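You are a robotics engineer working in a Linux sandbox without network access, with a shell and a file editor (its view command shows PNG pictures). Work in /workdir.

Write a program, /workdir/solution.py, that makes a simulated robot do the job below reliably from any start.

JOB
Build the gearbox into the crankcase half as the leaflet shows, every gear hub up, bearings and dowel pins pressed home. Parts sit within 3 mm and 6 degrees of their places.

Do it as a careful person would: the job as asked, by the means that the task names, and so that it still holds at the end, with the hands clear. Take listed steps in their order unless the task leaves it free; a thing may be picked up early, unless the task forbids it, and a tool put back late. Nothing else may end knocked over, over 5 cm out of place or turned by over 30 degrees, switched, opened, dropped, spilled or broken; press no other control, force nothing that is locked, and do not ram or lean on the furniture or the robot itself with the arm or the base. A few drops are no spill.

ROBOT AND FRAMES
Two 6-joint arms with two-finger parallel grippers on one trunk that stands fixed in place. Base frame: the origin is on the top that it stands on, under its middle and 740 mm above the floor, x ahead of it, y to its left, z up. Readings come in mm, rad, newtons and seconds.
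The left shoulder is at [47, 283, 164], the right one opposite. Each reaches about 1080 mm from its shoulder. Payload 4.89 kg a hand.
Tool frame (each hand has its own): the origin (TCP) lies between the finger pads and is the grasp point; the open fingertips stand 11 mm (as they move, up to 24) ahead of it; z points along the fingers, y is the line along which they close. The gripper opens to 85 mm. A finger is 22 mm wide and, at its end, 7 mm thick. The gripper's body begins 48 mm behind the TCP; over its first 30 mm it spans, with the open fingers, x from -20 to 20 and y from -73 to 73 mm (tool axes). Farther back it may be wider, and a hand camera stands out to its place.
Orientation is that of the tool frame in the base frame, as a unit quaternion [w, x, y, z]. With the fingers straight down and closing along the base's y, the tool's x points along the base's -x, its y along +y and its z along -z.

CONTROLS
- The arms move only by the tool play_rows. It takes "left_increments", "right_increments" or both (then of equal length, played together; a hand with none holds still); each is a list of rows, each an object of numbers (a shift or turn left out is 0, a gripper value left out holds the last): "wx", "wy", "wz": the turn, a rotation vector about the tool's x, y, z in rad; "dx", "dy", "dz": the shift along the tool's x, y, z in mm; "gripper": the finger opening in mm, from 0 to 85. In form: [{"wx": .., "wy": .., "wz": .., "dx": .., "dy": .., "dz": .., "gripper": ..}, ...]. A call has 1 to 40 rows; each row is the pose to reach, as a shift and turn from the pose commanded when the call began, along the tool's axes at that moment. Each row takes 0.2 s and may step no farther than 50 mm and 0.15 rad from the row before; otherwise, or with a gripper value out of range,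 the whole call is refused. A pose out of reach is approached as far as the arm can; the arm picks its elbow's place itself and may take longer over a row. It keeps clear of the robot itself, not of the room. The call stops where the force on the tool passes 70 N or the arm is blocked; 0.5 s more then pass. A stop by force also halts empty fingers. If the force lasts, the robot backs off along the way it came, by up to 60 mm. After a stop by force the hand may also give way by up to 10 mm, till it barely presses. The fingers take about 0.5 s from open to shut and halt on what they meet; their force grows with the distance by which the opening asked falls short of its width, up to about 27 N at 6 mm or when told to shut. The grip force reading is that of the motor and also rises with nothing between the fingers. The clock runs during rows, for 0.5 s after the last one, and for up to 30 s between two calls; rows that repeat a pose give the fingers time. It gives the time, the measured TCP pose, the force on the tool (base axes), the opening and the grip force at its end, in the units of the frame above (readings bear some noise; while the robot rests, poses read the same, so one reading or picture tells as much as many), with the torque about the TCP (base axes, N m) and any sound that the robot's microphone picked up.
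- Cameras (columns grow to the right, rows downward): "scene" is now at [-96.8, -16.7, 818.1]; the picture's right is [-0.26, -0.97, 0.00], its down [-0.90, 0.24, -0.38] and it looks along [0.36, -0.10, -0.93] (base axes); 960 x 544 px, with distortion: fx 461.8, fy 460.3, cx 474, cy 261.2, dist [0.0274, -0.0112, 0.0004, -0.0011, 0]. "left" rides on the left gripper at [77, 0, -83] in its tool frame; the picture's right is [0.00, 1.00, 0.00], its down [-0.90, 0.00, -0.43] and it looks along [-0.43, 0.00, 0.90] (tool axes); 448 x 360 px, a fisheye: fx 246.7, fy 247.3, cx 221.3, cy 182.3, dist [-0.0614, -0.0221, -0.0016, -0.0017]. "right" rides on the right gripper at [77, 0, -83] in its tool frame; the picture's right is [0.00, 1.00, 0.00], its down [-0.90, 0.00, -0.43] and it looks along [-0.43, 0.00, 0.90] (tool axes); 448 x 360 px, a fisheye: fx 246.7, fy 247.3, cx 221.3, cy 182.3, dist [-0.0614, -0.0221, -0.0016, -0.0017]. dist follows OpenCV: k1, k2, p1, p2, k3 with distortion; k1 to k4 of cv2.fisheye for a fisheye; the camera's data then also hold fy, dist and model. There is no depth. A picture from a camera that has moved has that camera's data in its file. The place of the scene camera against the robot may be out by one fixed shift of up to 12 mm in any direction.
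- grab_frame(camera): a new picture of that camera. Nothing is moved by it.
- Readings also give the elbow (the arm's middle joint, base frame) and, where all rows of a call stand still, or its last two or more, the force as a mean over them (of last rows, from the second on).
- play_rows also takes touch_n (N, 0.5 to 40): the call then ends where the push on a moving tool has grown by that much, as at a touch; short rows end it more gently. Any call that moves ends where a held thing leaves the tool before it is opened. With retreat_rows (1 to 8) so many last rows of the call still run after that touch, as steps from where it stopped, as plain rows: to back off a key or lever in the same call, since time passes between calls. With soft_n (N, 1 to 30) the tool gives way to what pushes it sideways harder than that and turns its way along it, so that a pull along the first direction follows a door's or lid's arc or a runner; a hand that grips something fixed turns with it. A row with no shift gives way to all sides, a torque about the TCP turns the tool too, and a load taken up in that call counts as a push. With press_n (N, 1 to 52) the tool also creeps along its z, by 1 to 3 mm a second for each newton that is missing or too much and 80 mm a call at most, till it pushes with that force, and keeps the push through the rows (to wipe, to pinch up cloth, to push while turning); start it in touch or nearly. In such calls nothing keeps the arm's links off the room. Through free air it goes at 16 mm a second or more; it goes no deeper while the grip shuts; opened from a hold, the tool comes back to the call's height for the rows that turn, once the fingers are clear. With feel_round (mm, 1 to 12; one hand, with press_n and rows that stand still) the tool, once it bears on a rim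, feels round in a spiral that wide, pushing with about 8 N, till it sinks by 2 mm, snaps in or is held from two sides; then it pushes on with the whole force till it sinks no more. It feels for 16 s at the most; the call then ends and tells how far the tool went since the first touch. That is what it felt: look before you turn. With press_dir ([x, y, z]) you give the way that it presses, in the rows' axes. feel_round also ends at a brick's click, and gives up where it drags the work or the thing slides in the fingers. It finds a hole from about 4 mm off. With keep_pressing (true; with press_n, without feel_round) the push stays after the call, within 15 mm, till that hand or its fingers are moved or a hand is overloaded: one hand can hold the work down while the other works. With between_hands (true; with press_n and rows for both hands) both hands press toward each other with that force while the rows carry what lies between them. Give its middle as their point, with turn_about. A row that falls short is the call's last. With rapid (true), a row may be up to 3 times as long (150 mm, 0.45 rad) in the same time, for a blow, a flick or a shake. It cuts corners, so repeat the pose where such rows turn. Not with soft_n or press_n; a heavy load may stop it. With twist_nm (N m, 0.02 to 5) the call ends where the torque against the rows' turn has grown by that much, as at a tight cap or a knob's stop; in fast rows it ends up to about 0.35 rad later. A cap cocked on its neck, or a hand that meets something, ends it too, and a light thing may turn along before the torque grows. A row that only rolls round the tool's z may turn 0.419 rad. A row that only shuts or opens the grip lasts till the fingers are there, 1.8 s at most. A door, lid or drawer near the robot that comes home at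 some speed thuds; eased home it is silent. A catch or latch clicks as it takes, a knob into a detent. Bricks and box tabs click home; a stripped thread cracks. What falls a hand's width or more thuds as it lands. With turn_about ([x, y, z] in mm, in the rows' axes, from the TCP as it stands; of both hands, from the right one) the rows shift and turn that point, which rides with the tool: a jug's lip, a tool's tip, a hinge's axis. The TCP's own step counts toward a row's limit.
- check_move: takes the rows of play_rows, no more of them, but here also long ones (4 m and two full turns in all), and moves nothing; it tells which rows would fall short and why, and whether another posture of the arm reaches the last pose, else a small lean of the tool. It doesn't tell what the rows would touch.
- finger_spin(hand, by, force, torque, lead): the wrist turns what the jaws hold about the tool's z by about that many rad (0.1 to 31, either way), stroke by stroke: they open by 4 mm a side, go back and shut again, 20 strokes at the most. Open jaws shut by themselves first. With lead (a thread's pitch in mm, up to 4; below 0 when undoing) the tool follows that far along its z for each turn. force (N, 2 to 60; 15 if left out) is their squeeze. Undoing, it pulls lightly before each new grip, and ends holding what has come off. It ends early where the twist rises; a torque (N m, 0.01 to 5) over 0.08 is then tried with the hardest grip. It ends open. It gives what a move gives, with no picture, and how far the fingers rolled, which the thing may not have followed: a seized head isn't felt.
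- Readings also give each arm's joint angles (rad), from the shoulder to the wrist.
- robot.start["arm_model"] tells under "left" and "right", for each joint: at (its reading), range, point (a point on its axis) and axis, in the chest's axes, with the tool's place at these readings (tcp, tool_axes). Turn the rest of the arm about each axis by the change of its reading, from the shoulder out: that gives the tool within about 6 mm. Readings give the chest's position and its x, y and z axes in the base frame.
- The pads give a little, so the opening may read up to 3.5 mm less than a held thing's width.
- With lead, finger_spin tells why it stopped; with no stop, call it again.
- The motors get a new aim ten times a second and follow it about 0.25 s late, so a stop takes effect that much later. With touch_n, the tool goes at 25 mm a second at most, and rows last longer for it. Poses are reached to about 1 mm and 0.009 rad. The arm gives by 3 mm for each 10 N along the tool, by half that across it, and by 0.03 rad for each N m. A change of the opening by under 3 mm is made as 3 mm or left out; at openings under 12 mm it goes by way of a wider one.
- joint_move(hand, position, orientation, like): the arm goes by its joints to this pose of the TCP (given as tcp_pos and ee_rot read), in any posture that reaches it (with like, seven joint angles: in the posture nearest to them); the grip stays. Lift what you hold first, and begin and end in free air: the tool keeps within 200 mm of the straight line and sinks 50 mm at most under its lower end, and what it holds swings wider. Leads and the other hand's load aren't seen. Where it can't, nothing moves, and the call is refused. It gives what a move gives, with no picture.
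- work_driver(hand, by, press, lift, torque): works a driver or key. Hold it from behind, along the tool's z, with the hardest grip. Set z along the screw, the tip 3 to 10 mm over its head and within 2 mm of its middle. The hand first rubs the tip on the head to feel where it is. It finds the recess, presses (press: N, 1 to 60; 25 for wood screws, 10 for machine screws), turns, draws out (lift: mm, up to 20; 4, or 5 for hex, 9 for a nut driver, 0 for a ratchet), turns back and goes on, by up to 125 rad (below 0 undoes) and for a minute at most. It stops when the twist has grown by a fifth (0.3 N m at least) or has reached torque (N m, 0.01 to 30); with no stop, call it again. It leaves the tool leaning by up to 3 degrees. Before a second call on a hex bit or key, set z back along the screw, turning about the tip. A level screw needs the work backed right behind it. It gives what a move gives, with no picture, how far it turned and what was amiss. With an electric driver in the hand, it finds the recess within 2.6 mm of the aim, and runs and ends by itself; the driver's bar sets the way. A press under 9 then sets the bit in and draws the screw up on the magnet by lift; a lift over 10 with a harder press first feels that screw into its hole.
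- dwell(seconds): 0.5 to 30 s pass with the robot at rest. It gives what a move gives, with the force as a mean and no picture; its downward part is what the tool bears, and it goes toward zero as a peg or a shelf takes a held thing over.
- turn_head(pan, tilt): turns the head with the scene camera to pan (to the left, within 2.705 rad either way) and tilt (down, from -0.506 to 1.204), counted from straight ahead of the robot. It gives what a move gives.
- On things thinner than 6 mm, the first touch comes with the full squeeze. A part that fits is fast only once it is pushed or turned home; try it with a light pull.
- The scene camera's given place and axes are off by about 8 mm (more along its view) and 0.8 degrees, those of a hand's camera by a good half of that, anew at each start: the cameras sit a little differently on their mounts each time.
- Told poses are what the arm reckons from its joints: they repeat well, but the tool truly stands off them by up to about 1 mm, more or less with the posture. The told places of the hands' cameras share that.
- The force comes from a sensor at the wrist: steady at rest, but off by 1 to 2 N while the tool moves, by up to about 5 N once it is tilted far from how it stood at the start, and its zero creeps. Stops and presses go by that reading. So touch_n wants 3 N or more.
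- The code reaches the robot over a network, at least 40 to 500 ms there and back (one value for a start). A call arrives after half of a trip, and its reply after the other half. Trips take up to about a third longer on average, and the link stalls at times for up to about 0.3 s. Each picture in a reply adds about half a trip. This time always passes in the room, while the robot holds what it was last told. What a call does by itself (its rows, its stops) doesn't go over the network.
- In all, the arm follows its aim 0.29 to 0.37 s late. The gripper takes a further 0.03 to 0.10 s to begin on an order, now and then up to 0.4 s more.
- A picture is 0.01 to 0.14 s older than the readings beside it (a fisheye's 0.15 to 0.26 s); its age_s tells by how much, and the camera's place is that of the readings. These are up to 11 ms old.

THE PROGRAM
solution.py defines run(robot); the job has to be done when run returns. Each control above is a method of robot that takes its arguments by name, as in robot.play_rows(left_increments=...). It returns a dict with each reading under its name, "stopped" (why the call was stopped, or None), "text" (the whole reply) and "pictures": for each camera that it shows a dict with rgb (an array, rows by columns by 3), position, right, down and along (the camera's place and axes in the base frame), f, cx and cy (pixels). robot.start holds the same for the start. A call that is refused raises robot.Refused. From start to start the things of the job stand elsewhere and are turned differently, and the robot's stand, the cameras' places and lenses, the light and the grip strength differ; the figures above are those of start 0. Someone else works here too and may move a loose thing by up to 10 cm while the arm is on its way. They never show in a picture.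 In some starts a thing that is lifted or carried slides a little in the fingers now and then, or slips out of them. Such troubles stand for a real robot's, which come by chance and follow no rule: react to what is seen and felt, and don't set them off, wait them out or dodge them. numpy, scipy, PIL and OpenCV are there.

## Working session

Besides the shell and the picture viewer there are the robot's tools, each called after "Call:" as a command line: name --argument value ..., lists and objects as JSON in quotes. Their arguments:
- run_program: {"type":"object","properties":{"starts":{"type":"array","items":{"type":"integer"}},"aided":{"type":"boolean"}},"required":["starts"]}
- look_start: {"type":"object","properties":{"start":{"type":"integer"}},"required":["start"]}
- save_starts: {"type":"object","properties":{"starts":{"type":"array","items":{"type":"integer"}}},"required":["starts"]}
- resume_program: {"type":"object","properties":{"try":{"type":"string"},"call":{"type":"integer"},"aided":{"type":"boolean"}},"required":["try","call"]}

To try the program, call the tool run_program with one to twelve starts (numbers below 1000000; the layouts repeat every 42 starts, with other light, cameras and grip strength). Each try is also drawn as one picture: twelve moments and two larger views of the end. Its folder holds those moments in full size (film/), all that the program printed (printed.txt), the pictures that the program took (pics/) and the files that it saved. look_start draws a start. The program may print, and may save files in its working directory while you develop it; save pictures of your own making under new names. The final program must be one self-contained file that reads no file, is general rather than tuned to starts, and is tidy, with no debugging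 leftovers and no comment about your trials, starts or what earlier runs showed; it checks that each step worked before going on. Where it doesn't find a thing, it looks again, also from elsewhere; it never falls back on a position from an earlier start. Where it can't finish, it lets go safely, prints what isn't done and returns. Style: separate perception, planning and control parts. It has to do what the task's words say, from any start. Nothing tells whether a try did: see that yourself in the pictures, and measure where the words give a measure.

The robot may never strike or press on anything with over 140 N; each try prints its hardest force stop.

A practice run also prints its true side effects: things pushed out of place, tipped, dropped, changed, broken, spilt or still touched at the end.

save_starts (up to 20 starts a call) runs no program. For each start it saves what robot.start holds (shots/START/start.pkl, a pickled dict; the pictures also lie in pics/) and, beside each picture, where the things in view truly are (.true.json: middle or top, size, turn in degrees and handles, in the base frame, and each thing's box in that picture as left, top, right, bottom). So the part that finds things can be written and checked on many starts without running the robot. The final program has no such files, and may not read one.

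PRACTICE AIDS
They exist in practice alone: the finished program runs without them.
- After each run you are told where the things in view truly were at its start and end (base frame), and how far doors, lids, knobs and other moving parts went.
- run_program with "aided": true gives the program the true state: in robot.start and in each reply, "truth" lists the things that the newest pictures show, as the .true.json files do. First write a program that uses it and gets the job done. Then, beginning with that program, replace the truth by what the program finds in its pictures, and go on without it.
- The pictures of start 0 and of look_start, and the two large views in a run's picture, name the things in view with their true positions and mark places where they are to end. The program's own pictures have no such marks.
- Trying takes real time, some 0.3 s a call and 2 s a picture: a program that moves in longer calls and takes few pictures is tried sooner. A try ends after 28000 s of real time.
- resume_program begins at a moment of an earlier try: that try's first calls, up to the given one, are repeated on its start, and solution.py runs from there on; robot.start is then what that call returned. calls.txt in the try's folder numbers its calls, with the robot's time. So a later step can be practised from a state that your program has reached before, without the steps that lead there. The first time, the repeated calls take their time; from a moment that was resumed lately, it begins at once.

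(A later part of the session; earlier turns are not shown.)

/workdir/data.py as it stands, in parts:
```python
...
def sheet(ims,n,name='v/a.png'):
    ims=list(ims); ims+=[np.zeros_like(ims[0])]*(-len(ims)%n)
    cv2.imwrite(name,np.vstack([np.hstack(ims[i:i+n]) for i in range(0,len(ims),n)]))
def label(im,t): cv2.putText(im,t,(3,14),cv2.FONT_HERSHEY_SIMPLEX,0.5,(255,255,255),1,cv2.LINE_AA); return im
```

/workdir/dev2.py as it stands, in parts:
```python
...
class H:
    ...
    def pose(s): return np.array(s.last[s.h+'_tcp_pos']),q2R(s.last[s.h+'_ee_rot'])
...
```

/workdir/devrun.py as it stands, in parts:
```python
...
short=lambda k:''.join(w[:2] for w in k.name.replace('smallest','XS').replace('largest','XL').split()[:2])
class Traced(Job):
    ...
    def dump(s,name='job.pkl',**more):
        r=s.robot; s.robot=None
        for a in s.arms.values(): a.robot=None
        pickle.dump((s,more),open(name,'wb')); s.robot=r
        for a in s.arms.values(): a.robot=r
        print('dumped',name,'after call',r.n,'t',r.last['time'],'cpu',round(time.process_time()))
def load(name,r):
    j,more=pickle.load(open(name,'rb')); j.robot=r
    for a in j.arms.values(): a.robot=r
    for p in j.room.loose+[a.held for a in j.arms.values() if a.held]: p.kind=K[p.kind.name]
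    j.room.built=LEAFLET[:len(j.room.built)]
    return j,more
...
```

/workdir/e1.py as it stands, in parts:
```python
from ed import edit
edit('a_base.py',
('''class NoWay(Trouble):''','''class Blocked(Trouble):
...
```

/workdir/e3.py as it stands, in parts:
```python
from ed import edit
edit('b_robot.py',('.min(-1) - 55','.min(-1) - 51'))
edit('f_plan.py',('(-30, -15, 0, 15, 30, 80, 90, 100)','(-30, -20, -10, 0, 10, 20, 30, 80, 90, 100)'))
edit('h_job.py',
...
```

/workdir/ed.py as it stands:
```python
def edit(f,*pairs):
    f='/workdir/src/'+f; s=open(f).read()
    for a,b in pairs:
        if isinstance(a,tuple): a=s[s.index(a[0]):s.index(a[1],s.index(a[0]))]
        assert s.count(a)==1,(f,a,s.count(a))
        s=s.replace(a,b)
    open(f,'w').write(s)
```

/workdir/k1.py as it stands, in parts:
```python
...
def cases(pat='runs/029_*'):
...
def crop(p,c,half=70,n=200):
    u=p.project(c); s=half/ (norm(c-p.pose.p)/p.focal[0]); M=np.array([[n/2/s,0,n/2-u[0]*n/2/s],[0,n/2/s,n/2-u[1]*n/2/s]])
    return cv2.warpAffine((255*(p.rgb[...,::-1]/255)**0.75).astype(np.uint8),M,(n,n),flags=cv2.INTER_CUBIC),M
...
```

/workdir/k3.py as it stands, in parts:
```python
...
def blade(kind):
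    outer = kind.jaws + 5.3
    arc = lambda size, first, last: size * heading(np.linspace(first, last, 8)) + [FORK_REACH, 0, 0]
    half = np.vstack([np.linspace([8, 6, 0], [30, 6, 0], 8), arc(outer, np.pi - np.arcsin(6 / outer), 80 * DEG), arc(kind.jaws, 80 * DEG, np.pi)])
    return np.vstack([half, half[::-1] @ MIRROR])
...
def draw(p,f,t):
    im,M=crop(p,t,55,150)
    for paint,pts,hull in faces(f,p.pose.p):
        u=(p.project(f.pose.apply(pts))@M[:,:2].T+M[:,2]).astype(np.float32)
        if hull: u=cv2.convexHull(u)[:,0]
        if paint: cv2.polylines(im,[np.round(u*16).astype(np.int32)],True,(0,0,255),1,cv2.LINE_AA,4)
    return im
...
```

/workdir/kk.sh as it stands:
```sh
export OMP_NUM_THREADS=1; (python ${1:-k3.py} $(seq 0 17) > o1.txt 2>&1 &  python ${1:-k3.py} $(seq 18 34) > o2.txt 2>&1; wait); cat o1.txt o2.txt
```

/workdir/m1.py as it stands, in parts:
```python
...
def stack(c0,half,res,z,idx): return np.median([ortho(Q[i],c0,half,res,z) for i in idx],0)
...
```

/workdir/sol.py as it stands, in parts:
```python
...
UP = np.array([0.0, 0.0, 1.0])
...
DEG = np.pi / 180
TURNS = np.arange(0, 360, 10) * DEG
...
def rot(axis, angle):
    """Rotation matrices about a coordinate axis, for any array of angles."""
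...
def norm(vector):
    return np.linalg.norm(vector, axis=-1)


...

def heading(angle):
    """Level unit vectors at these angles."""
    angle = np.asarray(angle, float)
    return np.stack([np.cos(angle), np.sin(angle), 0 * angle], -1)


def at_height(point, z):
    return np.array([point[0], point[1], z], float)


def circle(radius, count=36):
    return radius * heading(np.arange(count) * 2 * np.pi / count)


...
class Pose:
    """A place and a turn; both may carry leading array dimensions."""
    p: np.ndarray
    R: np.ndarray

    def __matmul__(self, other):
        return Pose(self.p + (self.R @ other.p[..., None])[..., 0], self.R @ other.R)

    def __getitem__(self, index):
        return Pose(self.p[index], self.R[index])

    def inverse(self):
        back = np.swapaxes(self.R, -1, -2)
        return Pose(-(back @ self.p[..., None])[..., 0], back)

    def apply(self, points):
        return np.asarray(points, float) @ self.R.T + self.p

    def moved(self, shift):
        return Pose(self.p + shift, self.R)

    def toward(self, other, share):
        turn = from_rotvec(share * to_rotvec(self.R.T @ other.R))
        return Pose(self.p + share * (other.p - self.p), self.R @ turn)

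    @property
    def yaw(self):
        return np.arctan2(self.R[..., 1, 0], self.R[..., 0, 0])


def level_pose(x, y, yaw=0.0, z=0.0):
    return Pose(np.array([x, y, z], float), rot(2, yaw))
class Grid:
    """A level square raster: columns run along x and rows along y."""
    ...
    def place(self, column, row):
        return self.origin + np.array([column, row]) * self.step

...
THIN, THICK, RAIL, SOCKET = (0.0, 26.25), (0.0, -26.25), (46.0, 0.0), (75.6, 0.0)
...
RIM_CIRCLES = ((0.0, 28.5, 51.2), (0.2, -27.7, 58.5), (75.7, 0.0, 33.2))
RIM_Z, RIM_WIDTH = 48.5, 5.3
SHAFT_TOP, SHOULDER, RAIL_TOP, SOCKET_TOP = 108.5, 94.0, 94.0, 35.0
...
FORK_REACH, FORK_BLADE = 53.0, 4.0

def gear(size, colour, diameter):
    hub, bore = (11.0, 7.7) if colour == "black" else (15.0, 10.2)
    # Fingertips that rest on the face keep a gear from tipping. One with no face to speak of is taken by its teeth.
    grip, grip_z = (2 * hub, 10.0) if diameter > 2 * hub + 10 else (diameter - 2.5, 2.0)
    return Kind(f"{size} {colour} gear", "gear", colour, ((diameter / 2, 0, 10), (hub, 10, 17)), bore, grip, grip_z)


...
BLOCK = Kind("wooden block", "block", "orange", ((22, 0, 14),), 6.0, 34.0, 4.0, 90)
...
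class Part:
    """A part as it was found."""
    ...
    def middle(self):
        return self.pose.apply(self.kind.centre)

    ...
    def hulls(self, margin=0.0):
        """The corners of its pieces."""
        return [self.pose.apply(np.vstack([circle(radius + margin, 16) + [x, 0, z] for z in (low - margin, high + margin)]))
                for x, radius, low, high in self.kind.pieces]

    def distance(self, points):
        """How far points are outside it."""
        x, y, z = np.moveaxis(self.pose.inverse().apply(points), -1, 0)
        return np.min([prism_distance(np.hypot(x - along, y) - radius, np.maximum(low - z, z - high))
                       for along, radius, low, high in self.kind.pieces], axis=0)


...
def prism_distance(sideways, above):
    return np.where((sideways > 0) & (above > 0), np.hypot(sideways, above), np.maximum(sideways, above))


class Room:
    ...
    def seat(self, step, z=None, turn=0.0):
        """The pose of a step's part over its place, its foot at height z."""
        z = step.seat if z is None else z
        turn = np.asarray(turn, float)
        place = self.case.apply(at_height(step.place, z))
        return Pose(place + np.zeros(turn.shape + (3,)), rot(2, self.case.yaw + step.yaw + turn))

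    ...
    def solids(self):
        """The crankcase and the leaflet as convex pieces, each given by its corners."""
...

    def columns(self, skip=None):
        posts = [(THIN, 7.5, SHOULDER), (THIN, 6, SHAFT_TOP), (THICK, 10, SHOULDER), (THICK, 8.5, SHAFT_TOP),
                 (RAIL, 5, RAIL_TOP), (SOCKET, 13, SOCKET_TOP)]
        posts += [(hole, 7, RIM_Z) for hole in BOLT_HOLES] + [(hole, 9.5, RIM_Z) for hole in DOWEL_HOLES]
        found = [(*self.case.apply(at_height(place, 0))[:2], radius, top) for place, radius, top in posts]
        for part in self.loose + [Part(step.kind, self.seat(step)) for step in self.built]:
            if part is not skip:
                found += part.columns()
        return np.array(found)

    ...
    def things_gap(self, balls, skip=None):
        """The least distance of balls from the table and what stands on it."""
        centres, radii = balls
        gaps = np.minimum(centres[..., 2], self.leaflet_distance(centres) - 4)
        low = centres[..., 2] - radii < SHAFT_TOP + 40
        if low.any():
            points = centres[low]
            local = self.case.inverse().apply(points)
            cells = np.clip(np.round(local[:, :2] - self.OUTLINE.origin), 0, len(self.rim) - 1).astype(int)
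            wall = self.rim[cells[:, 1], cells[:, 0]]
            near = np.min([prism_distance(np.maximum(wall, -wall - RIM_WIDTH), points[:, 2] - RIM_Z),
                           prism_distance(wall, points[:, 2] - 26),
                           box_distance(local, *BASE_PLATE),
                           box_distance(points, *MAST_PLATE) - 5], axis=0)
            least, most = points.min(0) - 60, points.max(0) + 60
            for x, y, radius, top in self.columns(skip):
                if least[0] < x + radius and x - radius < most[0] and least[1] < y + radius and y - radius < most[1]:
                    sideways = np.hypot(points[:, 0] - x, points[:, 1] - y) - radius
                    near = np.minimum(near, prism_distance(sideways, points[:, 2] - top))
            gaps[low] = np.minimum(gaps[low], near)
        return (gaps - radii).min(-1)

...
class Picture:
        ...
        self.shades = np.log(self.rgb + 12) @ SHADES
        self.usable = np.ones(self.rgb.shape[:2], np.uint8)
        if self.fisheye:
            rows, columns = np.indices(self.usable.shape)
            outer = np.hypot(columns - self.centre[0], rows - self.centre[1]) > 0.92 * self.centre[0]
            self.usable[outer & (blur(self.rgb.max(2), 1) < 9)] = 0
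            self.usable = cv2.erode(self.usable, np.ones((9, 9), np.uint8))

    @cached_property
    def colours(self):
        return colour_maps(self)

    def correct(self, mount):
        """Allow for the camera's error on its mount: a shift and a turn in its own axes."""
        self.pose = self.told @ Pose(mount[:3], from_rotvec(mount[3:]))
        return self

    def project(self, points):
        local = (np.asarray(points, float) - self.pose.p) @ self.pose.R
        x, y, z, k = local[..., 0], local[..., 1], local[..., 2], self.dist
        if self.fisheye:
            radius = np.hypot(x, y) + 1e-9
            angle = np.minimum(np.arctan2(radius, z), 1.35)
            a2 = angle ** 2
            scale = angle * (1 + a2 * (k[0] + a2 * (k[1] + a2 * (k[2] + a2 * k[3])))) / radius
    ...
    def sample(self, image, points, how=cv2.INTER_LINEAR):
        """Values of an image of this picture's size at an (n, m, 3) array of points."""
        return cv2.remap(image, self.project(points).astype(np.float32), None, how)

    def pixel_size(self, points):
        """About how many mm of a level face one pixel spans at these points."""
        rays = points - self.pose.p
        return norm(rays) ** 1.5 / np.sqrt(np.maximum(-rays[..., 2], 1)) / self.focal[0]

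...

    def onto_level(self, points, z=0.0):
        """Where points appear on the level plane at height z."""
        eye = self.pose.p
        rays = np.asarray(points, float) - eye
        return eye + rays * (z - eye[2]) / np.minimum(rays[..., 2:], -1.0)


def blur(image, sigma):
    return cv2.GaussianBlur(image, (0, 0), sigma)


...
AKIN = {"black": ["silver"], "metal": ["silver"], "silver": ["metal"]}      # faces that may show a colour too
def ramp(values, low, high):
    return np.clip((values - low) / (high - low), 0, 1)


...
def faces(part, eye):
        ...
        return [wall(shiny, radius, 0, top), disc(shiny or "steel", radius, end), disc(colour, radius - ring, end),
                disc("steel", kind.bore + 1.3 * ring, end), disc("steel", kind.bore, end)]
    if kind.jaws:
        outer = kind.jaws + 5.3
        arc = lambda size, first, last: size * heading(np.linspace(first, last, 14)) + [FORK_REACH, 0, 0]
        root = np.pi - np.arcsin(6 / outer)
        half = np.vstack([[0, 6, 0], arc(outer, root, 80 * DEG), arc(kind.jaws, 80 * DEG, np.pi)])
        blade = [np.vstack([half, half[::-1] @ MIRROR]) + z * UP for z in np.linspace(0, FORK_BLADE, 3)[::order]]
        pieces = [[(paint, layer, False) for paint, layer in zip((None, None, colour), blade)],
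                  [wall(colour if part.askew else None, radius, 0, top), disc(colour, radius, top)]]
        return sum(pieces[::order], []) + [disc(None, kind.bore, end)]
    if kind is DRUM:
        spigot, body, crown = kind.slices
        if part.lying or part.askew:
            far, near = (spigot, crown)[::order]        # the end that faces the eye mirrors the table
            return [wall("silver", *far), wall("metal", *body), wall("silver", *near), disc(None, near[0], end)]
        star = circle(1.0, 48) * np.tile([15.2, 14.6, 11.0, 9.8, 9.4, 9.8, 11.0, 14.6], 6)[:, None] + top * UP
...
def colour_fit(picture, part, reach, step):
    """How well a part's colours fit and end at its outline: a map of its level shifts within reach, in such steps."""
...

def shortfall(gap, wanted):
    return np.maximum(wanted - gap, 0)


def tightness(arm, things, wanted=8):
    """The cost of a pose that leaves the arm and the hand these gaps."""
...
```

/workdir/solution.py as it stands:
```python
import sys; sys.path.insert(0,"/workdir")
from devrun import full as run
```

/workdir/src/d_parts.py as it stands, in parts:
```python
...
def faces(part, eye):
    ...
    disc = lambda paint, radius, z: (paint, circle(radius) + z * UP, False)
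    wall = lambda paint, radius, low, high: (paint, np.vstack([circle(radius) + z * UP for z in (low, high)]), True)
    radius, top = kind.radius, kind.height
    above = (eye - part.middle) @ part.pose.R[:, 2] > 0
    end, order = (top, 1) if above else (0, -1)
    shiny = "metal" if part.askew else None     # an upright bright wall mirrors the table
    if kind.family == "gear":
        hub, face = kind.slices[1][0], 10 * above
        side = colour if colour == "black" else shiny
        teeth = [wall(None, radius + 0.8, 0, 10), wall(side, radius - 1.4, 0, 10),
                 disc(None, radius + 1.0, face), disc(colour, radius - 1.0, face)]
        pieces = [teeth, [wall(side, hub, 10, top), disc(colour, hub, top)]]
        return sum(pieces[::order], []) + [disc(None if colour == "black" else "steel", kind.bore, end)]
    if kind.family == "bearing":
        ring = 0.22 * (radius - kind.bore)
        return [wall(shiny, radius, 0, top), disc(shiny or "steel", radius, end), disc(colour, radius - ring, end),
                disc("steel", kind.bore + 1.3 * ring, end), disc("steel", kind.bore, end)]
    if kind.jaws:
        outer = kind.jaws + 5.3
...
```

```bash
cd /workdir && W="0 1 1" bash kk.sh | cut -c1-100
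```

```text
0 XSbl 0 ok  0.42[3,2,2]9 0.41[2,0,1]11 0.30[3,0,-4]168 5
1 lasi 180 ok  0.51[2,0,-1]179 0.50[2,0,-1]180 0.32[4,-1,2]5 4
2 wish 13 ok  0.57[2,0,0]10 0.55[2,3,-7]162 0.55[2,2,-7]166 26
3 labl 180 ok  0.45[1,-1,-1]177 0.45[1,0,-1]179 0.39[2,0,2]7 4
4 nash 167 ok  0.80[2,2,1]167 0.79[2,2,2]166 0.72[0,3,7]3 23
5 XSsi 21 ok  0.59[2,0,0]18 0.58[1,1,0]22 0.51[2,0,-4]167 4
6 dopi 90 ok  0.50[2,2,-1]91 0.50[1,2,0]91 0.50[1,2,0]89 2
7 XSbl 90 ok  0.55[-1,2,0]89 0.54[-1,2,0]89 0.31[6,4,0]91 4
8 XLsi 5 ok  0.52[0,0,-1]5 0.51[0,0,-2]4 0.44[-1,0,-3]175 4
9 lasi 38 ok  0.48[-1,-1,1]37 0.47[-2,-1,1]39 0.39[-1,0,0]159 3
10 smsi 76 ok  0.33[-1,0,0]79 0.28[-6,2,0]118 0.24[-9,5,10]62 4
11 XSsi 180 ok  0.41[0,0,1]176 0.41[-1,0,0]177 0.28[-2,3,3]9 3
12 XLsi 17 ok  0.58[0,0,0]15 0.58[0,0,0]17 0.48[0,0,-4]169 3
14 wish 21 ok  0.74[0,0,1]22 0.73[0,0,0]16 0.67[2,-1,-5]160 20
15 labl 156 BAD 0.43[-1,0,0]169 0.41[1,2,0]155 0.36[-1,2,2]26 4
16 XSsi 180 ok  0.50[0,2,0]175 0.50[0,1,0]175 0.33[1,2,4]6 4
17 shdr 107 ok  0.47[0,1,1]107 0.41[1,-4,4]101 0.31[-4,-6,4]79 5
18 XLsi 4 ok  0.53[2,0,-1]3 0.53[3,0,0]4 0.47[2,0,-3]179 4
19 wish 167 ok  0.80[1,1,1]168 0.80[0,1,1]170 0.74[1,-1,6]1 25
20 labl 125 ok  0.45[0,0,2]126 0.44[0,1,1]124 0.30[6,4,-1]63 5
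21 smsi 15 ok  0.54[0,1,0]12 0.54[0,1,-1]10 0.46[1,1,-3]171 5
22 XLbl 22 ok  0.56[1,1,0]23 0.56[0,1,0]26 0.43[0,0,-2]168 4
23 XSsi 0 ok  0.58[2,1,-2]9 0.56[1,0,-3]8 0.47[2,0,-4]174 5
24 laba 19 ok  0.71[1,1,-2]18 0.71[1,1,-1]162 0.70[1,0,-2]18 2
25 dopi 90 BAD 0.57[25,-15,13]161 0.57[25,-15,13]19 0.56[25,-16,12]158 2
26 XSbl 90 ok  0.53[-1,-1,0]97 0.53[-1,-1,0]93 0.35[-8,-2,-3]86 4
28 lasi 180 ok  0.46[-1,-1,0]178 0.45[-1,-1,-1]180 0.29[0,0,3]7 4
29 wish 90 ok  0.68[-1,-2,1]92 0.67[-1,-2,1]92 0.42[13,6,8]78 21
30 XSsi 23 ok  0.55[0,-1,0]23 0.55[0,-1,0]22 0.47[0,-1,-3]166 3
31 laba 90 ok  0.60[-1,-1,1]93 0.60[-1,-1,1]87 0.59[0,0,2]91 1
32 lasi 180 ok  0.43[-1,-1,-1]179 0.42[0,-1,-1]180 0.27[-1,-3,2]4 3
33 labl 0 BAD 0.44[-1,0,-2]13 0.44[-1,0,-2]8 0.31[-1,2,-7]165 3
34 smsi 0 BAD 0.49[-2,0,-4]13 0.48[-3,0,-4]10 0.42[-2,-1,-4]174 4
```

```bash
cd /workdir && cat build.py && cat > src/e_fallen.py <<'E'


# ---- parts that have fallen, and may lie any way up

def strokes(part, eye):
    """Short strokes along the edges and teeth of a part that the eye can see: their middles and their directions."""
    kind, eye = part.kind, part.pose.inverse().apply(eye)
    ring, across = circle(1.0, 28), np.cross(UP, eye) / np.hypot(*eye[:2])
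    round_it, above = np.cross(UP, ring), eye[2] > kind.height / 2
    found = [(kind.bore * ring + above * kind.height * UP, round_it)] * bool(kind.bore)
    for radius, low, high in kind.slices:
        if kind.family == "gear" and low == 0:
            found += [((radius - 1.2) * ring + z * UP, ring) for z in (low, high)]
            found += [(radius * ring + z * UP, UP + 0 * ring) for z in (low + 3, high - 3)]
        else:
            found += [(radius * ring + z * UP, round_it) for z in (low, high)]
        heights = np.arange(low + 1, high, 2.5)[:, None]
        found += [(side * radius * across + heights * UP, UP + 0 * heights) for side in (-1, 1)]
    if kind.jaws:
        outline = blade_outline(kind)[2:-2] + above * FORK_BLADE * UP
        found.append((outline, np.gradient(outline, axis=0) / 3))
    points, ways = (np.vstack(each) for each in zip(*found))
    sight = points + (eye - points) / norm(eye - points)[:, None] * np.array([1.5, 4, 8, 14, 22])[:, None, None]
    hidden = np.any([(norm(sight[..., :2]) < radius - 0.3) & (low < sight[..., 2]) & (sight[..., 2] < high)
                     for radius, low, high in kind.slices], axis=(0, 1))
    return part.pose.apply(points[~hidden]), ways[~hidden] @ part.pose.R.T


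def edge_fit(picture, part, shifts, step):
    """How well a part's strokes run along the edges in a picture, for each of these shifts of it."""
    points, ways = strokes(part, picture.pose.p)
    pixels = picture.project(points)
    x, y = (picture.project(points + ways) - pixels).T
    pattern = np.stack([y * y - x * x, -2 * x * y], -1) / (np.hypot(x, y)[:, None] + 1e-6)
    offsets = picture.project(part.middle + shifts) - picture.project(part.middle)
    places = (offsets.reshape(-1, 1, 2) + pixels).astype(np.float32)
    found = cv2.remap(picture.grains[step > 2], places, None, cv2.INTER_LINEAR).reshape(len(places), -1)
    return (found @ pattern.ravel().astype(np.float32)).reshape(shifts.shape[:2]) / norm(pattern).sum()


def match_views(pictures, part, reach, step):
    """The part, shifted any way within reach to where it fits all pictures best. Fine steps heed its colour too."""
    shifts = np.vstack([Grid((0, 0), reach, step, z).points() for z in np.arange(-reach, reach + 0.1, step)])
    total = -0.05 * shortfall(part.bottom + shifts[..., 2], -1)
    for picture in pictures:
        total += edge_fit(picture, part, shifts, step) / len(pictures)
        if step < 2:
            fit = colour_fit(picture, part, 1.7 * reach, step)
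            cells = (picture.onto_level(part.middle + shifts, part.middle[2]) - part.middle)[..., :2] / step
            total += 0.5 * cv2.remap(fit, np.float32(cells + len(fit) // 2), None, cv2.INTER_LINEAR) / len(pictures)
    best = np.unravel_index(np.argmax(total), total.shape)
    return replace(part, pose=part.pose.moved(shifts[best]), score=float(total[best]))


def tumbled(kind, middle, R):
    return Part(kind, Pose(middle - R @ kind.centre, R), askew=True)


def polish(pictures, part, angle, reach, step):
    """The part, turned in steps of this angle and shifted, till it fits the pictures no better."""
    part = match_views(pictures, part, reach, step)
    turns = [rot(axis, sign * angle) for axis in range(2 + bool(part.kind.jaws)) for sign in (-1, 1)]
    for _ in range(4):
        tries = [match_views(pictures, tumbled(part.kind, part.middle, part.pose.R @ turn), reach, step) for turn in turns]
        best = max(tries, key=lambda each: each.score)
        if best.score <= part.score:
            break
        part = best
    return part


def flipped(part):
    """The part the other way up, with its widest piece in the same place."""
    _, _, low, high = max(part.kind.pieces, key=lambda piece: piece[1])
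    return replace(part, pose=part.pose @ Pose((low + high) * UP, rot(0, np.pi)))


def suspects(pictures, room, kind, spot, count):
    """Points round a spot, clear of all that is known, where the pictures show this kind's colour; the plainest first."""
    points = np.vstack([Grid(spot, 130, 6.0, z).points() for z in range(8, 100, 6)])
    span, shows = Part(kind, None).span, []
    known = [hull for part in room.parts() for hull in part.hulls(2.0)] + room.solids()
    for picture in pictures:
        colour = picture.colours[kind.colour] * picture.usable
        if kind.family == "bearing":        # on edge it shows little but steel
            colour = colour + 0.3 * picture.colours["metal"] * picture.usable
        if kind.family == "gear":
            colour = colour * (0.3 + 2 * blur(norm(picture.grains[0]), 2.0))
        size = 0.5 * span / picture.pixel_size(at_height(spot, 0))
        fresh = colour * (1 - 0.6 * picture.covered(known))
        shows.append(picture.sample(blur(fresh, size) - 0.5 * blur(fresh, 2.5 * size), points))
    free = room.things_gap((points[..., None, :], np.zeros(1)))
    values, found = np.mean(shows, axis=0) * ((free > 2) & (free < span + 5)), []
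    while len(found) < count and values.max() > 0.03:
        found.append(points.reshape(-1, 3)[np.argmax(values)])
        values[np.abs(points - found[-1]).max(-1) < 20] = 0
    return found


def plausible(room, part):
    """The part with its score lowered if it would reach into something, or hang in the air."""
    points = np.vstack(part.hulls(-0.5) + [part.middle])
    gap = room.things_gap((points, np.zeros(len(points))))
    return replace(part, score=part.score - 0.04 * shortfall(gap, -3) - 0.02 * np.clip(gap - 3, 0, 8))


def locate(pictures, room, kind, spot):
    """The best match near a spot for a part that may lie any way up, from several views; None if there is none."""
    count = 24 if kind.jaws else 50
    attitudes = rot(2, np.arange(count) * 2.4) @ rot(1, np.arccos(1 - (np.arange(count) + 0.5) / count))
    if kind.jaws:
        attitudes = (attitudes[:, None] @ rot(2, TURNS[::2])).reshape(-1, 3, 3)
    best = lambda parts, count: sorted(parts, key=lambda part: -plausible(room, part).score)[:count]
    parts = []
    for point in suspects(pictures, room, kind, spot, 2 if kind.jaws else 20 if kind.colour in AKIN else 4):
        tries = [match_views(pictures, tumbled(kind, point, R), 15, 2.5) for R in attitudes]
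        parts += sorted(tries, key=lambda part: -part.score)[:6 if kind.jaws else 3]
    parts = best([polish(pictures, part, 12 * DEG, 5, 1.25) for part in best(parts, 12)], 2)
    parts = [polish(pictures, each, 7 * DEG, 4, 1.0) for part in parts for each in (part, flipped(part))]
    return next((plausible(room, polish(pictures, part, 3 * DEG, 2.1, 0.7)) for part in best(parts, 1)), None)
E
python - <<'E'
from ed import edit
edit('a_base.py',
('''    def distance(self, points):
        """How far points are outside it."""''','''    @property
    def bottom(self):
        return np.vstack(self.hulls())[:, 2].min()

    def distance(self, points):
        """How far points are outside it."""'''),
('''def heading(angle):''','''def shortfall(gap, wanted):
    return np.maximum(wanted - gap, 0)


def heading(angle):'''),
('''def gear(size, colour, diameter):''','''def blade_outline(kind):
    """The outline of a fork's blade, from its boss round its jaws and back."""
    outer = kind.jaws + 5.3
    arc = lambda size, first, last: size * heading(np.linspace(first, last, 10)) + [FORK_REACH, 0, 0]
    half = np.vstack([np.linspace([0, 6, 0], [30, 6, 0], 10), arc(outer, np.pi - np.arcsin(6 / outer), 80 * DEG),
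                      arc(kind.jaws, 80 * DEG, np.pi)])
    return np.vstack([half, half[::-1] * [1, -1, 1]])


def gear(size, colour, diameter):'''))
edit('f_plan.py',('''def shortfall(gap, wanted):
    return np.maximum(wanted - gap, 0)


''',''))
edit('d_parts.py',(('''        outer = kind.jaws + 5.3''','''        pieces = [[(paint, layer'''),'''        blade = [blade_outline(kind) + z * UP for z in np.linspace(0, FORK_BLADE, 3)[::order]]
'''))
edit('c_picture.py',('''    def correct(self, mount):''','''    @cached_property
    def grains(self):
        """The doubled direction across the edge at each pixel, the longer the plainer it is: sharp, and blurred."""
        gx, gy = (cv2.Sobel(self.shades * np.float32([1, 0.5, 0.5]), -1, *way, scale=0.125) for way in ((1, 0), (0, 1)))
        sums = blur(np.stack([gx * gx - gy * gy, 2 * gx * gy, gx * gx + gy * gy], -1).sum(2), 0.8)
        grain = sums[..., :2] / (sums[..., 2:] + 0.001) * self.usable[..., None]
        return [blur(grain, 0.4), blur(grain, 1.1)]

    def correct(self, mount):'''),
('''    def onto_level(self, points, z=0.0):''','''    def covered(self, solids):
        """The pixels that these convex solids cover, each given by its corners."""
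        mask = np.zeros_like(self.usable)
        for corners in solids:
            cv2.fillConvexPoly(mask, cv2.convexHull(self.project(corners).astype(np.int32)), 1)
        return mask.astype(np.float32)

    def onto_level(self, points, z=0.0):'''))
edit('b_robot.py',('''        for part in self.loose + [Part(step.kind, self.seat(step)) for step in self.built]:
''','''        for part in self.parts():
'''),('''    def columns(self, skip=None):
        posts = [(THIN, 7.5, SHOULDER), (THIN, 6, SHAFT_TOP), (THICK, 10, SHOULDER), (THICK, 8.5, SHAFT_TOP),
                 (RAIL, 5, RAIL_TOP), (SOCKET, 13, SOCKET_TOP)]''','''    def parts(self):
        return self.loose + [Part(step.kind, self.seat(step)) for step in self.built]

    def columns(self, skip=None):
        posts = [(THIN, 7.5, SHOULDER), (THIN, 6, SHAFT_TOP), (THICK, 10, SHOULDER), (THICK, 8.5, SHAFT_TOP),
                 (THIN, 13, 26), (THICK, 16, 26), (RAIL, 5, RAIL_TOP), (SOCKET, 13, SOCKET_TOP)]'''),
('prism_distance(wall, points[:, 2] - 26)','prism_distance(wall, points[:, 2] - CASE_FLOOR)'))
edit('a_base.py',('RIM_Z, RIM_WIDTH = 48.5, 5.3','RIM_Z, RIM_WIDTH, CASE_FLOOR = 48.5, 5.3, 22.0'))
E
python build.py
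cat > k4.py <<'E'
from k1 import *
from k3 import draw
import sol,os
def prep(c):
    room=c['job'].room; room.loose=[p for p in room.loose if not(p.kind is BLOCK and p.pixel==1.0 and p.score==1.0)]
    return room,[p for p in c['pics'] if p.cam!='scene'],np.array(c['truth']['centre'],float)
if __name__=='__main__':
    C=cases(); ims=[]; out={}
    for i in map(int,sys.argv[1:]):
        c=C[i]; room,hp,t=prep(c)
        if len(hp)<3: continue
        t0=time.process_time(); spot=t+[40,-40,0]
        s=sol.suspects(hp,room,c['kind'],spot,40); rank=[k for k,q in enumerate(s) if np.abs(q-t).max()<15]
        f=sol.locate(hp,room,c['kind'],spot); out[i]=f
        if f is None: print(i,'none'); continue
        tl=np.arccos(f.pose.R[2,2].clip(-1,1))/DEG; sym=c['kind'].family in('bearing','dowel')
        ok=min(abs(tl-c['truth']['tilt']),abs(180-tl-c['truth']['tilt']) if sym else 999)<12 and norm((f.middle-t)[:2])<4
        print(i,short(c['kind']),c['truth']['tilt'],'ok ' if ok else 'BAD',f"{f.score:.2f}",(f.middle-t).round().astype(int).tolist(),round(tl),'rank',rank[:1],len(s),round(time.process_time()-t0),'s',flush=True)
        ims+=[label(draw(p,f,t),str(i)) for p in hp]
    sheet(ims,9,'v/k%s.png'%sys.argv[1]); pickle.dump(out,open('k4_%s.pkl'%sys.argv[1],'wb'))
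E
bash kk.sh k4.py
```

```text
import glob,sys
src=''.join(open(f).read() for f in sorted(glob.glob('/workdir/src/*.py')))
open('/workdir/sol.py','w').write(src)
if 'final' in sys.argv: open('/workdir/solution.py','w').write(src)
Still running in the background as job /tmp/bash_jobs.1000/a91feb82d58f (pid 10794).
```

```bash
cd /workdir && sleep 120; cat o1.txt o2.txt
```

```text
0 XSbl 0 ok  0.65 [2, 2, 1] 9 rank [0] 40 35 s
1 lasi 180 ok  0.84 [2, 1, 1] 176 rank [0] 40 35 s
2 wish 13 BAD 0.34 [-104, -26, -2] 53 rank [2] 30 35 s
3 labl 180 ok  0.89 [1, -1, -1] 177 rank [0] 40 38 s
4 nash 167 ok  1.09 [2, 2, 1] 167 rank [0] 21 38 s
5 XSsi 21 ok  0.91 [2, 0, 0] 18 rank [0] 38 37 s
6 dopi 90 ok  0.89 [1, 2, 0] 89 rank [0] 14 5 s
7 XSbl 90 ok  0.83 [-1, 1, 1] 92 rank [0] 40 33 s
8 XLsi 5 ok  0.89 [-1, 0, 1] 7 rank [0] 40 33 s
9 lasi 38 BAD 0.54 [104, -68, -39] 8 rank [] 40 37 s
10 smsi 76 BAD 0.69 [-79, -15, -46] 12 rank [] 40 41 s
11 XSsi 180 ok  0.70 [0, 0, 2] 177 rank [0] 40 43 s
12 XLsi 17 ok  0.91 [-1, 0, 1] 17 rank [0] 40 39 s
14 wish 21 ok  0.99 [0, 0, 0] 14 rank [0] 40 39 s
15 labl 156 ok  0.46 [-1, 0, 0] 165 rank [2] 40 37 s
16 XSsi 180 ok  0.77 [0, 0, 1] 177 rank [0] 40 39 s
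17 shdr 107 ok  0.52 [-1, 0, 1] 104 rank [0] 40 40 s
18 XLsi 4 ok  0.90 [2, 0, 1] 4 rank [0] 40 37 s
19 wish 167 ok  1.12 [1, 1, 2] 169 rank [0] 27 34 s
20 labl 125 BAD 0.56 [84, 44, -29] 11 rank [0] 40 35 s
21 smsi 15 ok  0.84 [1, 1, 0] 13 rank [0] 40 38 s
22 XLbl 22 ok  0.70 [0, 1, 0] 24 rank [0] 40 37 s
23 XSsi 0 ok  0.71 [2, 0, -1] 1 rank [3] 40 34 s
24 laba 19 ok  0.86 [1, 0, 0] 21 rank [1] 40 8 s
25 dopi 90 BAD 0.71 [100, -110, -17] 135 rank [5] 20 5 s
26 XSbl 90 ok  0.59 [0, -2, 0] 91 rank [0] 40 31 s
28 lasi 180 BAD 0.66 [-24, 74, 6] 12 rank [0] 40 34 s
29 wish 90 ok  0.86 [-1, -1, 2] 92 rank [0] 33 35 s
30 XSsi 23 ok  0.83 [-1, -1, 1] 24 rank [0] 40 38 s
31 laba 90 ok  0.67 [0, -1, 1] 91 rank [0] 40 8 s
32 lasi 180 ok  0.74 [-1, -1, 1] 178 rank [0] 40 38 s
33 labl 0 ok  0.65 [-1, -2, -2] 6 rank [0] 40 37 s
34 smsi 0 ok  0.69 [-1, -1, 0] 1 rank [5] 40 40 s
```

```bash
cd /workdir && cat > k5.py <<'E'
from k4 import *
C=cases(); F={**pickle.load(open('k4_0.pkl','rb')),**pickle.load(open('k4_18.pkl','rb'))}; ims=[]
for i in map(int,sys.argv[1:]):
    c=C[i]; room,hp,t=prep(c); f=F[i]; f.kind=K[f.kind.name]
    ims+=[label(draw(p,f,f.middle),str(i)) for p in hp]
    print(i,[(short(p.kind),(p.middle-f.middle).round().tolist()) for p in room.loose if norm(p.middle-f.middle)<50],[(short(k),round(sol.polish(hp,sol.tumbled(k,f.middle,f.pose.R),6*DEG,6,1.0).score,2)) for k in KINDS if k.colour==f.kind.colour and k.family==f.kind.family])
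sheet(ims,6)
E
python k5.py 2 9 10 20 25 28
```

```text
2 [] [('wish', 0.34)]
9 [] [('XLsi', 0.77), ('lasi', 0.54), ('smsi', 0.47), ('XSsi', 0.47)]
10 [('XSsi', [0.0, 1.0, -6.0])] [('XLsi', 0.68), ('lasi', 0.66), ('smsi', 0.69), ('XSsi', 0.77)]
20 [('smbl', [-2.0, -1.0, -4.0])] [('XSbl', 0.51), ('smbl', 0.88), ('labl', 0.63), ('XLbl', 0.54)]
25 [('nash', [1.0, 29.0, -2.0])] [('dopi', 0.71)]
28 [('smsi', [3.0, 3.0, -6.0])] [('XLsi', 0.62), ('lasi', 0.66), ('smsi', 0.86), ('XSsi', 0.58)]
```

View /workdir/v/a.png

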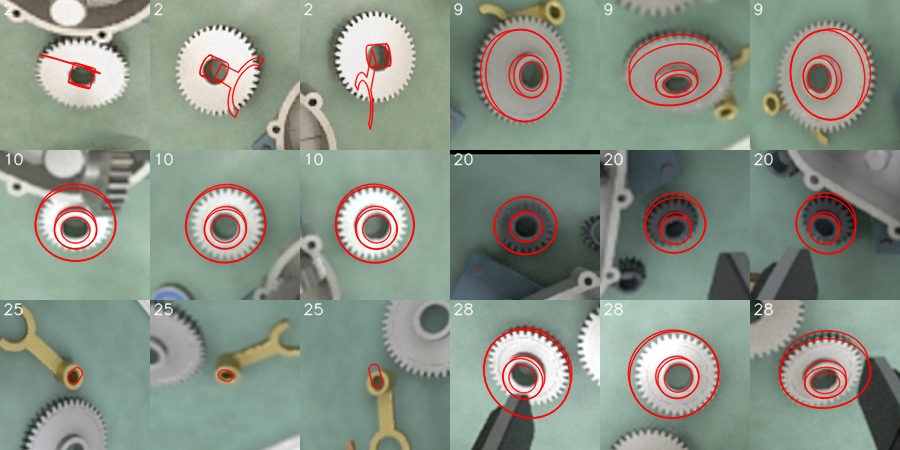

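```bash
cd /workdir && cat > k6.py <<'E'
from k4 import *
C=cases(); ims=[]
for i in (9,10,34):
    c=C[i]; room,hp,t=prep(c)
    for p in hp[:2]:
        _,M=crop(p,t,110,240); w=lambda m:cv2.cvtColor(cv2.warpAffine((255*np.clip(m,0,1)).astype(np.uint8),M,(240,240)),cv2.COLOR_GRAY2BGR)
        b=p.shades[...,0]; band=np.abs(blur(b,0.6)-blur(b,1.6))
        dense=cv2.morphologyEx(blur(ramp(band,0.01,0.05),1.5),cv2.MORPH_OPEN,np.ones((5,5)))
        ims+=[crop(p,t,110,240)[0],w(p.colours['silver']),w(p.colours['metal']),w(blur(norm(p.grains[0]),2)),w(dense)]
sheet(ims,5)
E
python k6.py
```

```text
(no output)
```

View /workdir/v/a.png

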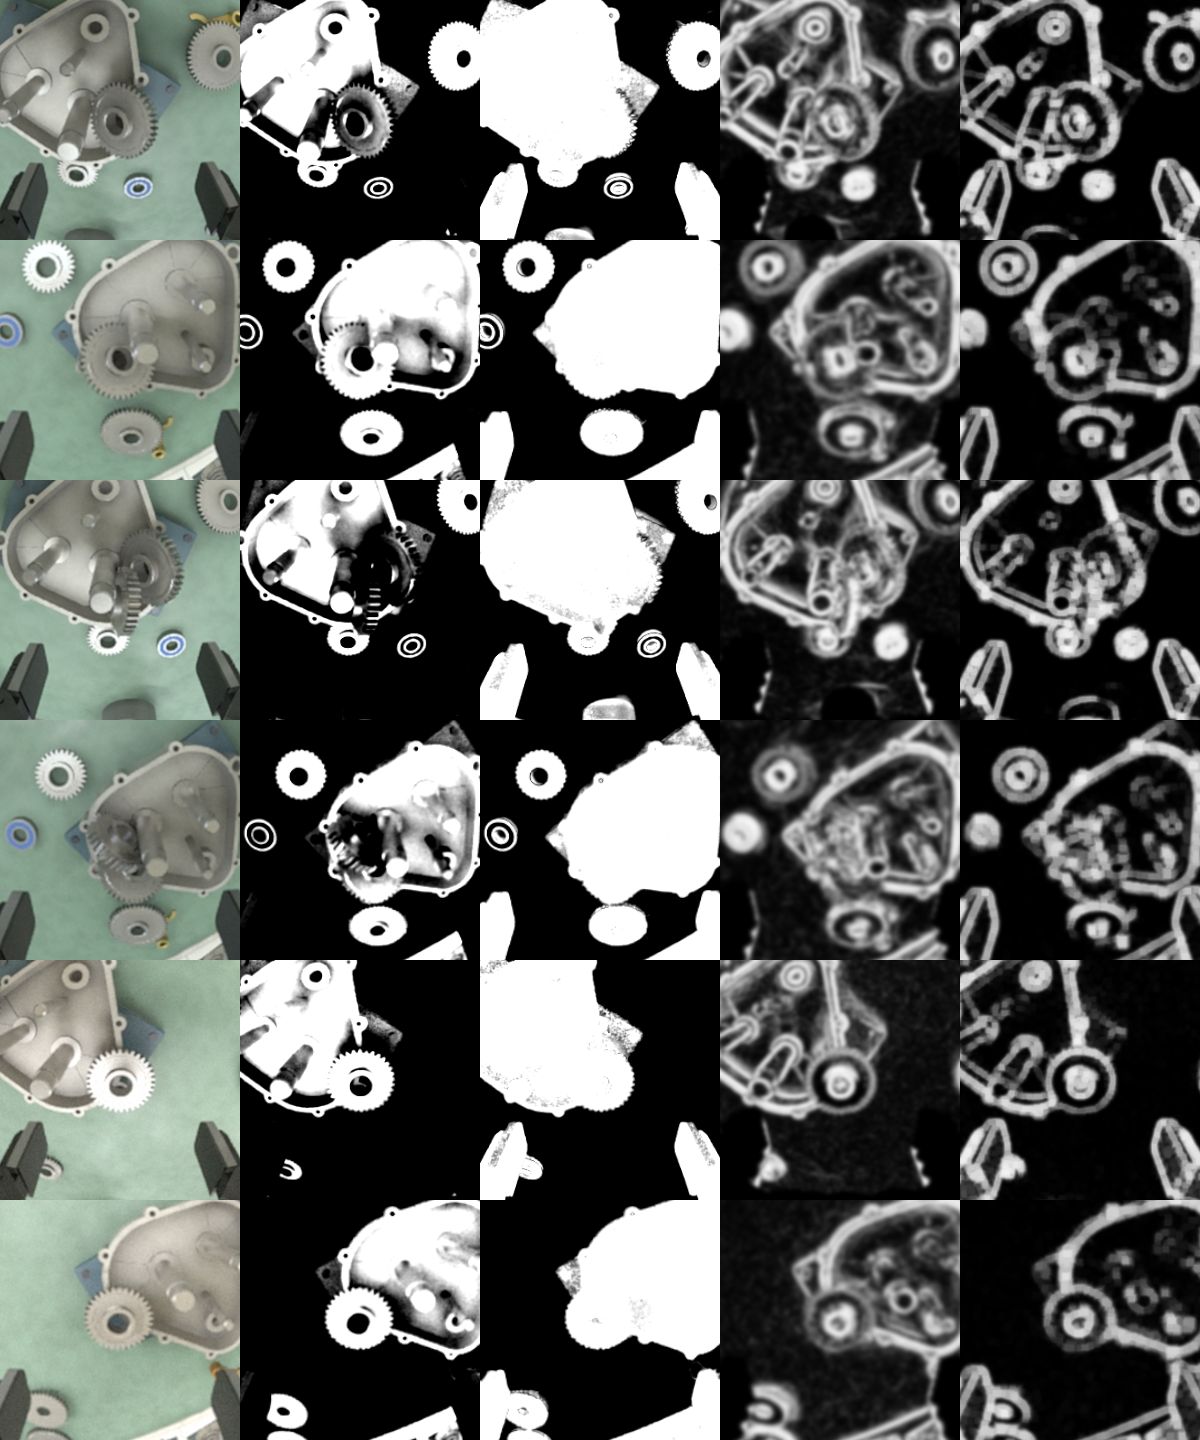

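```bash
cd /workdir && python - <<'E'
from ed import edit
edit('e_fallen.py',
(('''        colour = picture.colours[kind.colour] * picture.usable''','''        size = 0.5 * span'''),
'''        colour = picture.colours["metal" if kind.colour == "silver" else kind.colour]
        if kind.family == "bearing":        # on edge it shows little but steel
            colour = colour + 0.3 * picture.colours["metal"]
        if kind.family == "gear":           # teeth show as fine detail
            bright = picture.shades[..., 0]
            colour = colour * (0.3 + 2 * ramp(np.abs(blur(bright, 0.6) - blur(bright, 1.6)), 0.01, 0.05))
'''),
('fresh = colour * (1 - 0.6 * picture.covered(known))','fresh = colour * picture.usable * (1 - 0.6 * picture.covered(known))'),
('''    points = np.vstack(part.hulls(-0.5) + [part.middle])''','''    points = np.vstack(part.hulls(-0.5) + part.hulls(-2.0))
    points = np.vstack([points, (points + part.middle) / 2])'''),
('0.04 * shortfall(gap, -3)','0.07 * shortfall(gap, -3)'),
('2 if kind.jaws else 20 if kind.colour in AKIN else 4','3 if kind.jaws else 12'),
)
edit('d_parts.py',('''        side = colour if colour == "black" else shiny
''','''        side = colour if colour == "black" else shiny
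        colour = side or colour
'''))
E
python build.py; sed -i 's/spot,40); rank/spot,25); rank/' k4.py; export OMP_NUM_THREADS=1; (timeout 560 python k4.py 1 2 9 10 11 15 20 21 23 25 28 > o1.txt 2>&1 & timeout 560 python k4.py 0 5 7 16 17 22 26 30 32 33 34 > o2.txt 2>&1; wait); cat o1.txt o2.txt
```

```text
1 lasi 180 ok  0.90 [2, 1, 0] 179 rank [0] 25 23 s
2 wish 13 ok  0.82 [1, 1, 0] 12 rank [2] 25 47 s
9 lasi 38 BAD 0.51 [105, -70, -40] 6 rank [17] 25 24 s
10 smsi 76 BAD 0.48 [-77, -12, -47] 11 rank [3] 25 26 s
11 XSsi 180 ok  0.77 [-2, 0, 0] 176 rank [0] 25 24 s
15 labl 156 ok  0.46 [-1, 0, 0] 165 rank [2] 25 21 s
20 labl 125 BAD 0.50 [84, 44, -29] 11 rank [0] 25 16 s
21 smsi 15 ok  0.80 [0, 1, 0] 13 rank [0] 25 24 s
23 XSsi 0 ok  0.69 [2, 0, -1] 2 rank [0] 25 25 s
25 dopi 90 BAD 0.67 [100, -109, -17] 142 rank [5] 20 11 s
28 lasi 180 ok  0.83 [-1, -2, 1] 179 rank [0] 25 24 s
0 XSbl 0 BAD 0.64 [2, 2, 0] 14 rank [0] 25 22 s
5 XSsi 21 ok  0.85 [2, 1, 0] 19 rank [0] 25 21 s
7 XSbl 90 ok  0.83 [-1, 1, 1] 92 rank [0] 25 24 s
16 XSsi 180 ok  0.84 [0, 0, 0] 177 rank [0] 25 23 s
17 shdr 107 ok  0.52 [-1, 0, 1] 104 rank [0] 25 26 s
22 XLbl 22 ok  0.69 [0, 2, 0] 28 rank [0] 25 26 s
26 XSbl 90 ok  0.59 [0, -2, 0] 91 rank [0] 25 19 s
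30 XSsi 23 ok  0.74 [0, -1, 1] 24 rank [0] 25 16 s
32 lasi 180 ok  0.78 [-1, -1, 0] 179 rank [0] 25 24 s
33 labl 0 ok  0.65 [-1, -2, -2] 6 rank [0] 25 26 s
34 smsi 0 ok  0.59 [-1, -1, -1] 0 rank [0] 25 27 s
```

```bash
cd /workdir && python - <<'E'
from ed import edit
edit('e_fallen.py',
(('''    points = np.vstack(part.hulls(-0.5) + part.hulls(-2.0))''','''def locate('''),
'''    points = np.vstack([Grid(part.middle, 42, 3.0, part.middle[2] + z).points() for z in range(-42, 43, 3)])
    inside = points[part.distance(points) < -0.5]
    gaps = room.things_gap((inside[:, None], np.zeros(1)))
    return replace(part, score=part.score - 3 * np.mean(gaps < -2) - 0.02 * np.clip(gaps.min() - 4, 0, 8))


'''))
E
python build.py; export OMP_NUM_THREADS=1; (timeout 560 python k4.py 2 9 10 15 20 21 23 25 14 24 > o1.txt 2>&1 & timeout 560 python k4.py 0 5 6 7 17 22 26 30 33 34 31 > o2.txt 2>&1; wait); cat o1.txt o2.txt
```

```text
2 wish 13 ok  0.82 [1, 1, 0] 12 rank [2] 25 41 s
9 lasi 38 BAD 0.51 [105, -70, -40] 6 rank [17] 25 18 s
10 smsi 76 ok  0.34 [-1, 0, 1] 79 rank [3] 25 20 s
15 labl 156 ok  0.46 [-1, 0, 0] 165 rank [2] 25 24 s
20 labl 125 ok  0.64 [1, 0, 0] 127 rank [0] 25 24 s
21 smsi 15 ok  0.80 [0, 0, 0] 13 rank [0] 25 25 s
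23 XSsi 0 ok  0.69 [2, 0, -1] 2 rank [0] 25 24 s
25 dopi 90 ok  0.65 [1, 1, 0] 95 rank [5] 20 12 s
14 wish 21 ok  0.99 [0, 0, 0] 14 rank [0] 25 49 s
24 laba 19 ok  0.85 [1, 0, 0] 21 rank [1] 25 16 s
0 XSbl 0 BAD 0.64 [2, 2, 0] 14 rank [0] 25 18 s
5 XSsi 21 ok  0.85 [2, 1, 0] 19 rank [0] 25 19 s
6 dopi 90 ok  0.89 [1, 2, 0] 89 rank [0] 14 10 s
7 XSbl 90 ok  0.83 [-1, 1, 1] 92 rank [0] 25 21 s
17 shdr 107 ok  0.52 [-1, 0, 1] 105 rank [0] 25 23 s
22 XLbl 22 ok  0.69 [0, 2, 0] 28 rank [0] 25 26 s
26 XSbl 90 ok  0.59 [0, -2, 0] 91 rank [0] 25 23 s
30 XSsi 23 ok  0.80 [-1, -2, 1] 21 rank [0] 25 25 s
33 labl 0 ok  0.65 [-1, -2, -2] 5 rank [0] 25 23 s
34 smsi 0 ok  0.60 [-1, -1, -1] 1 rank [0] 25 24 s
31 laba 90 ok  0.67 [0, -1, 1] 91 rank [0] 25 15 s
```

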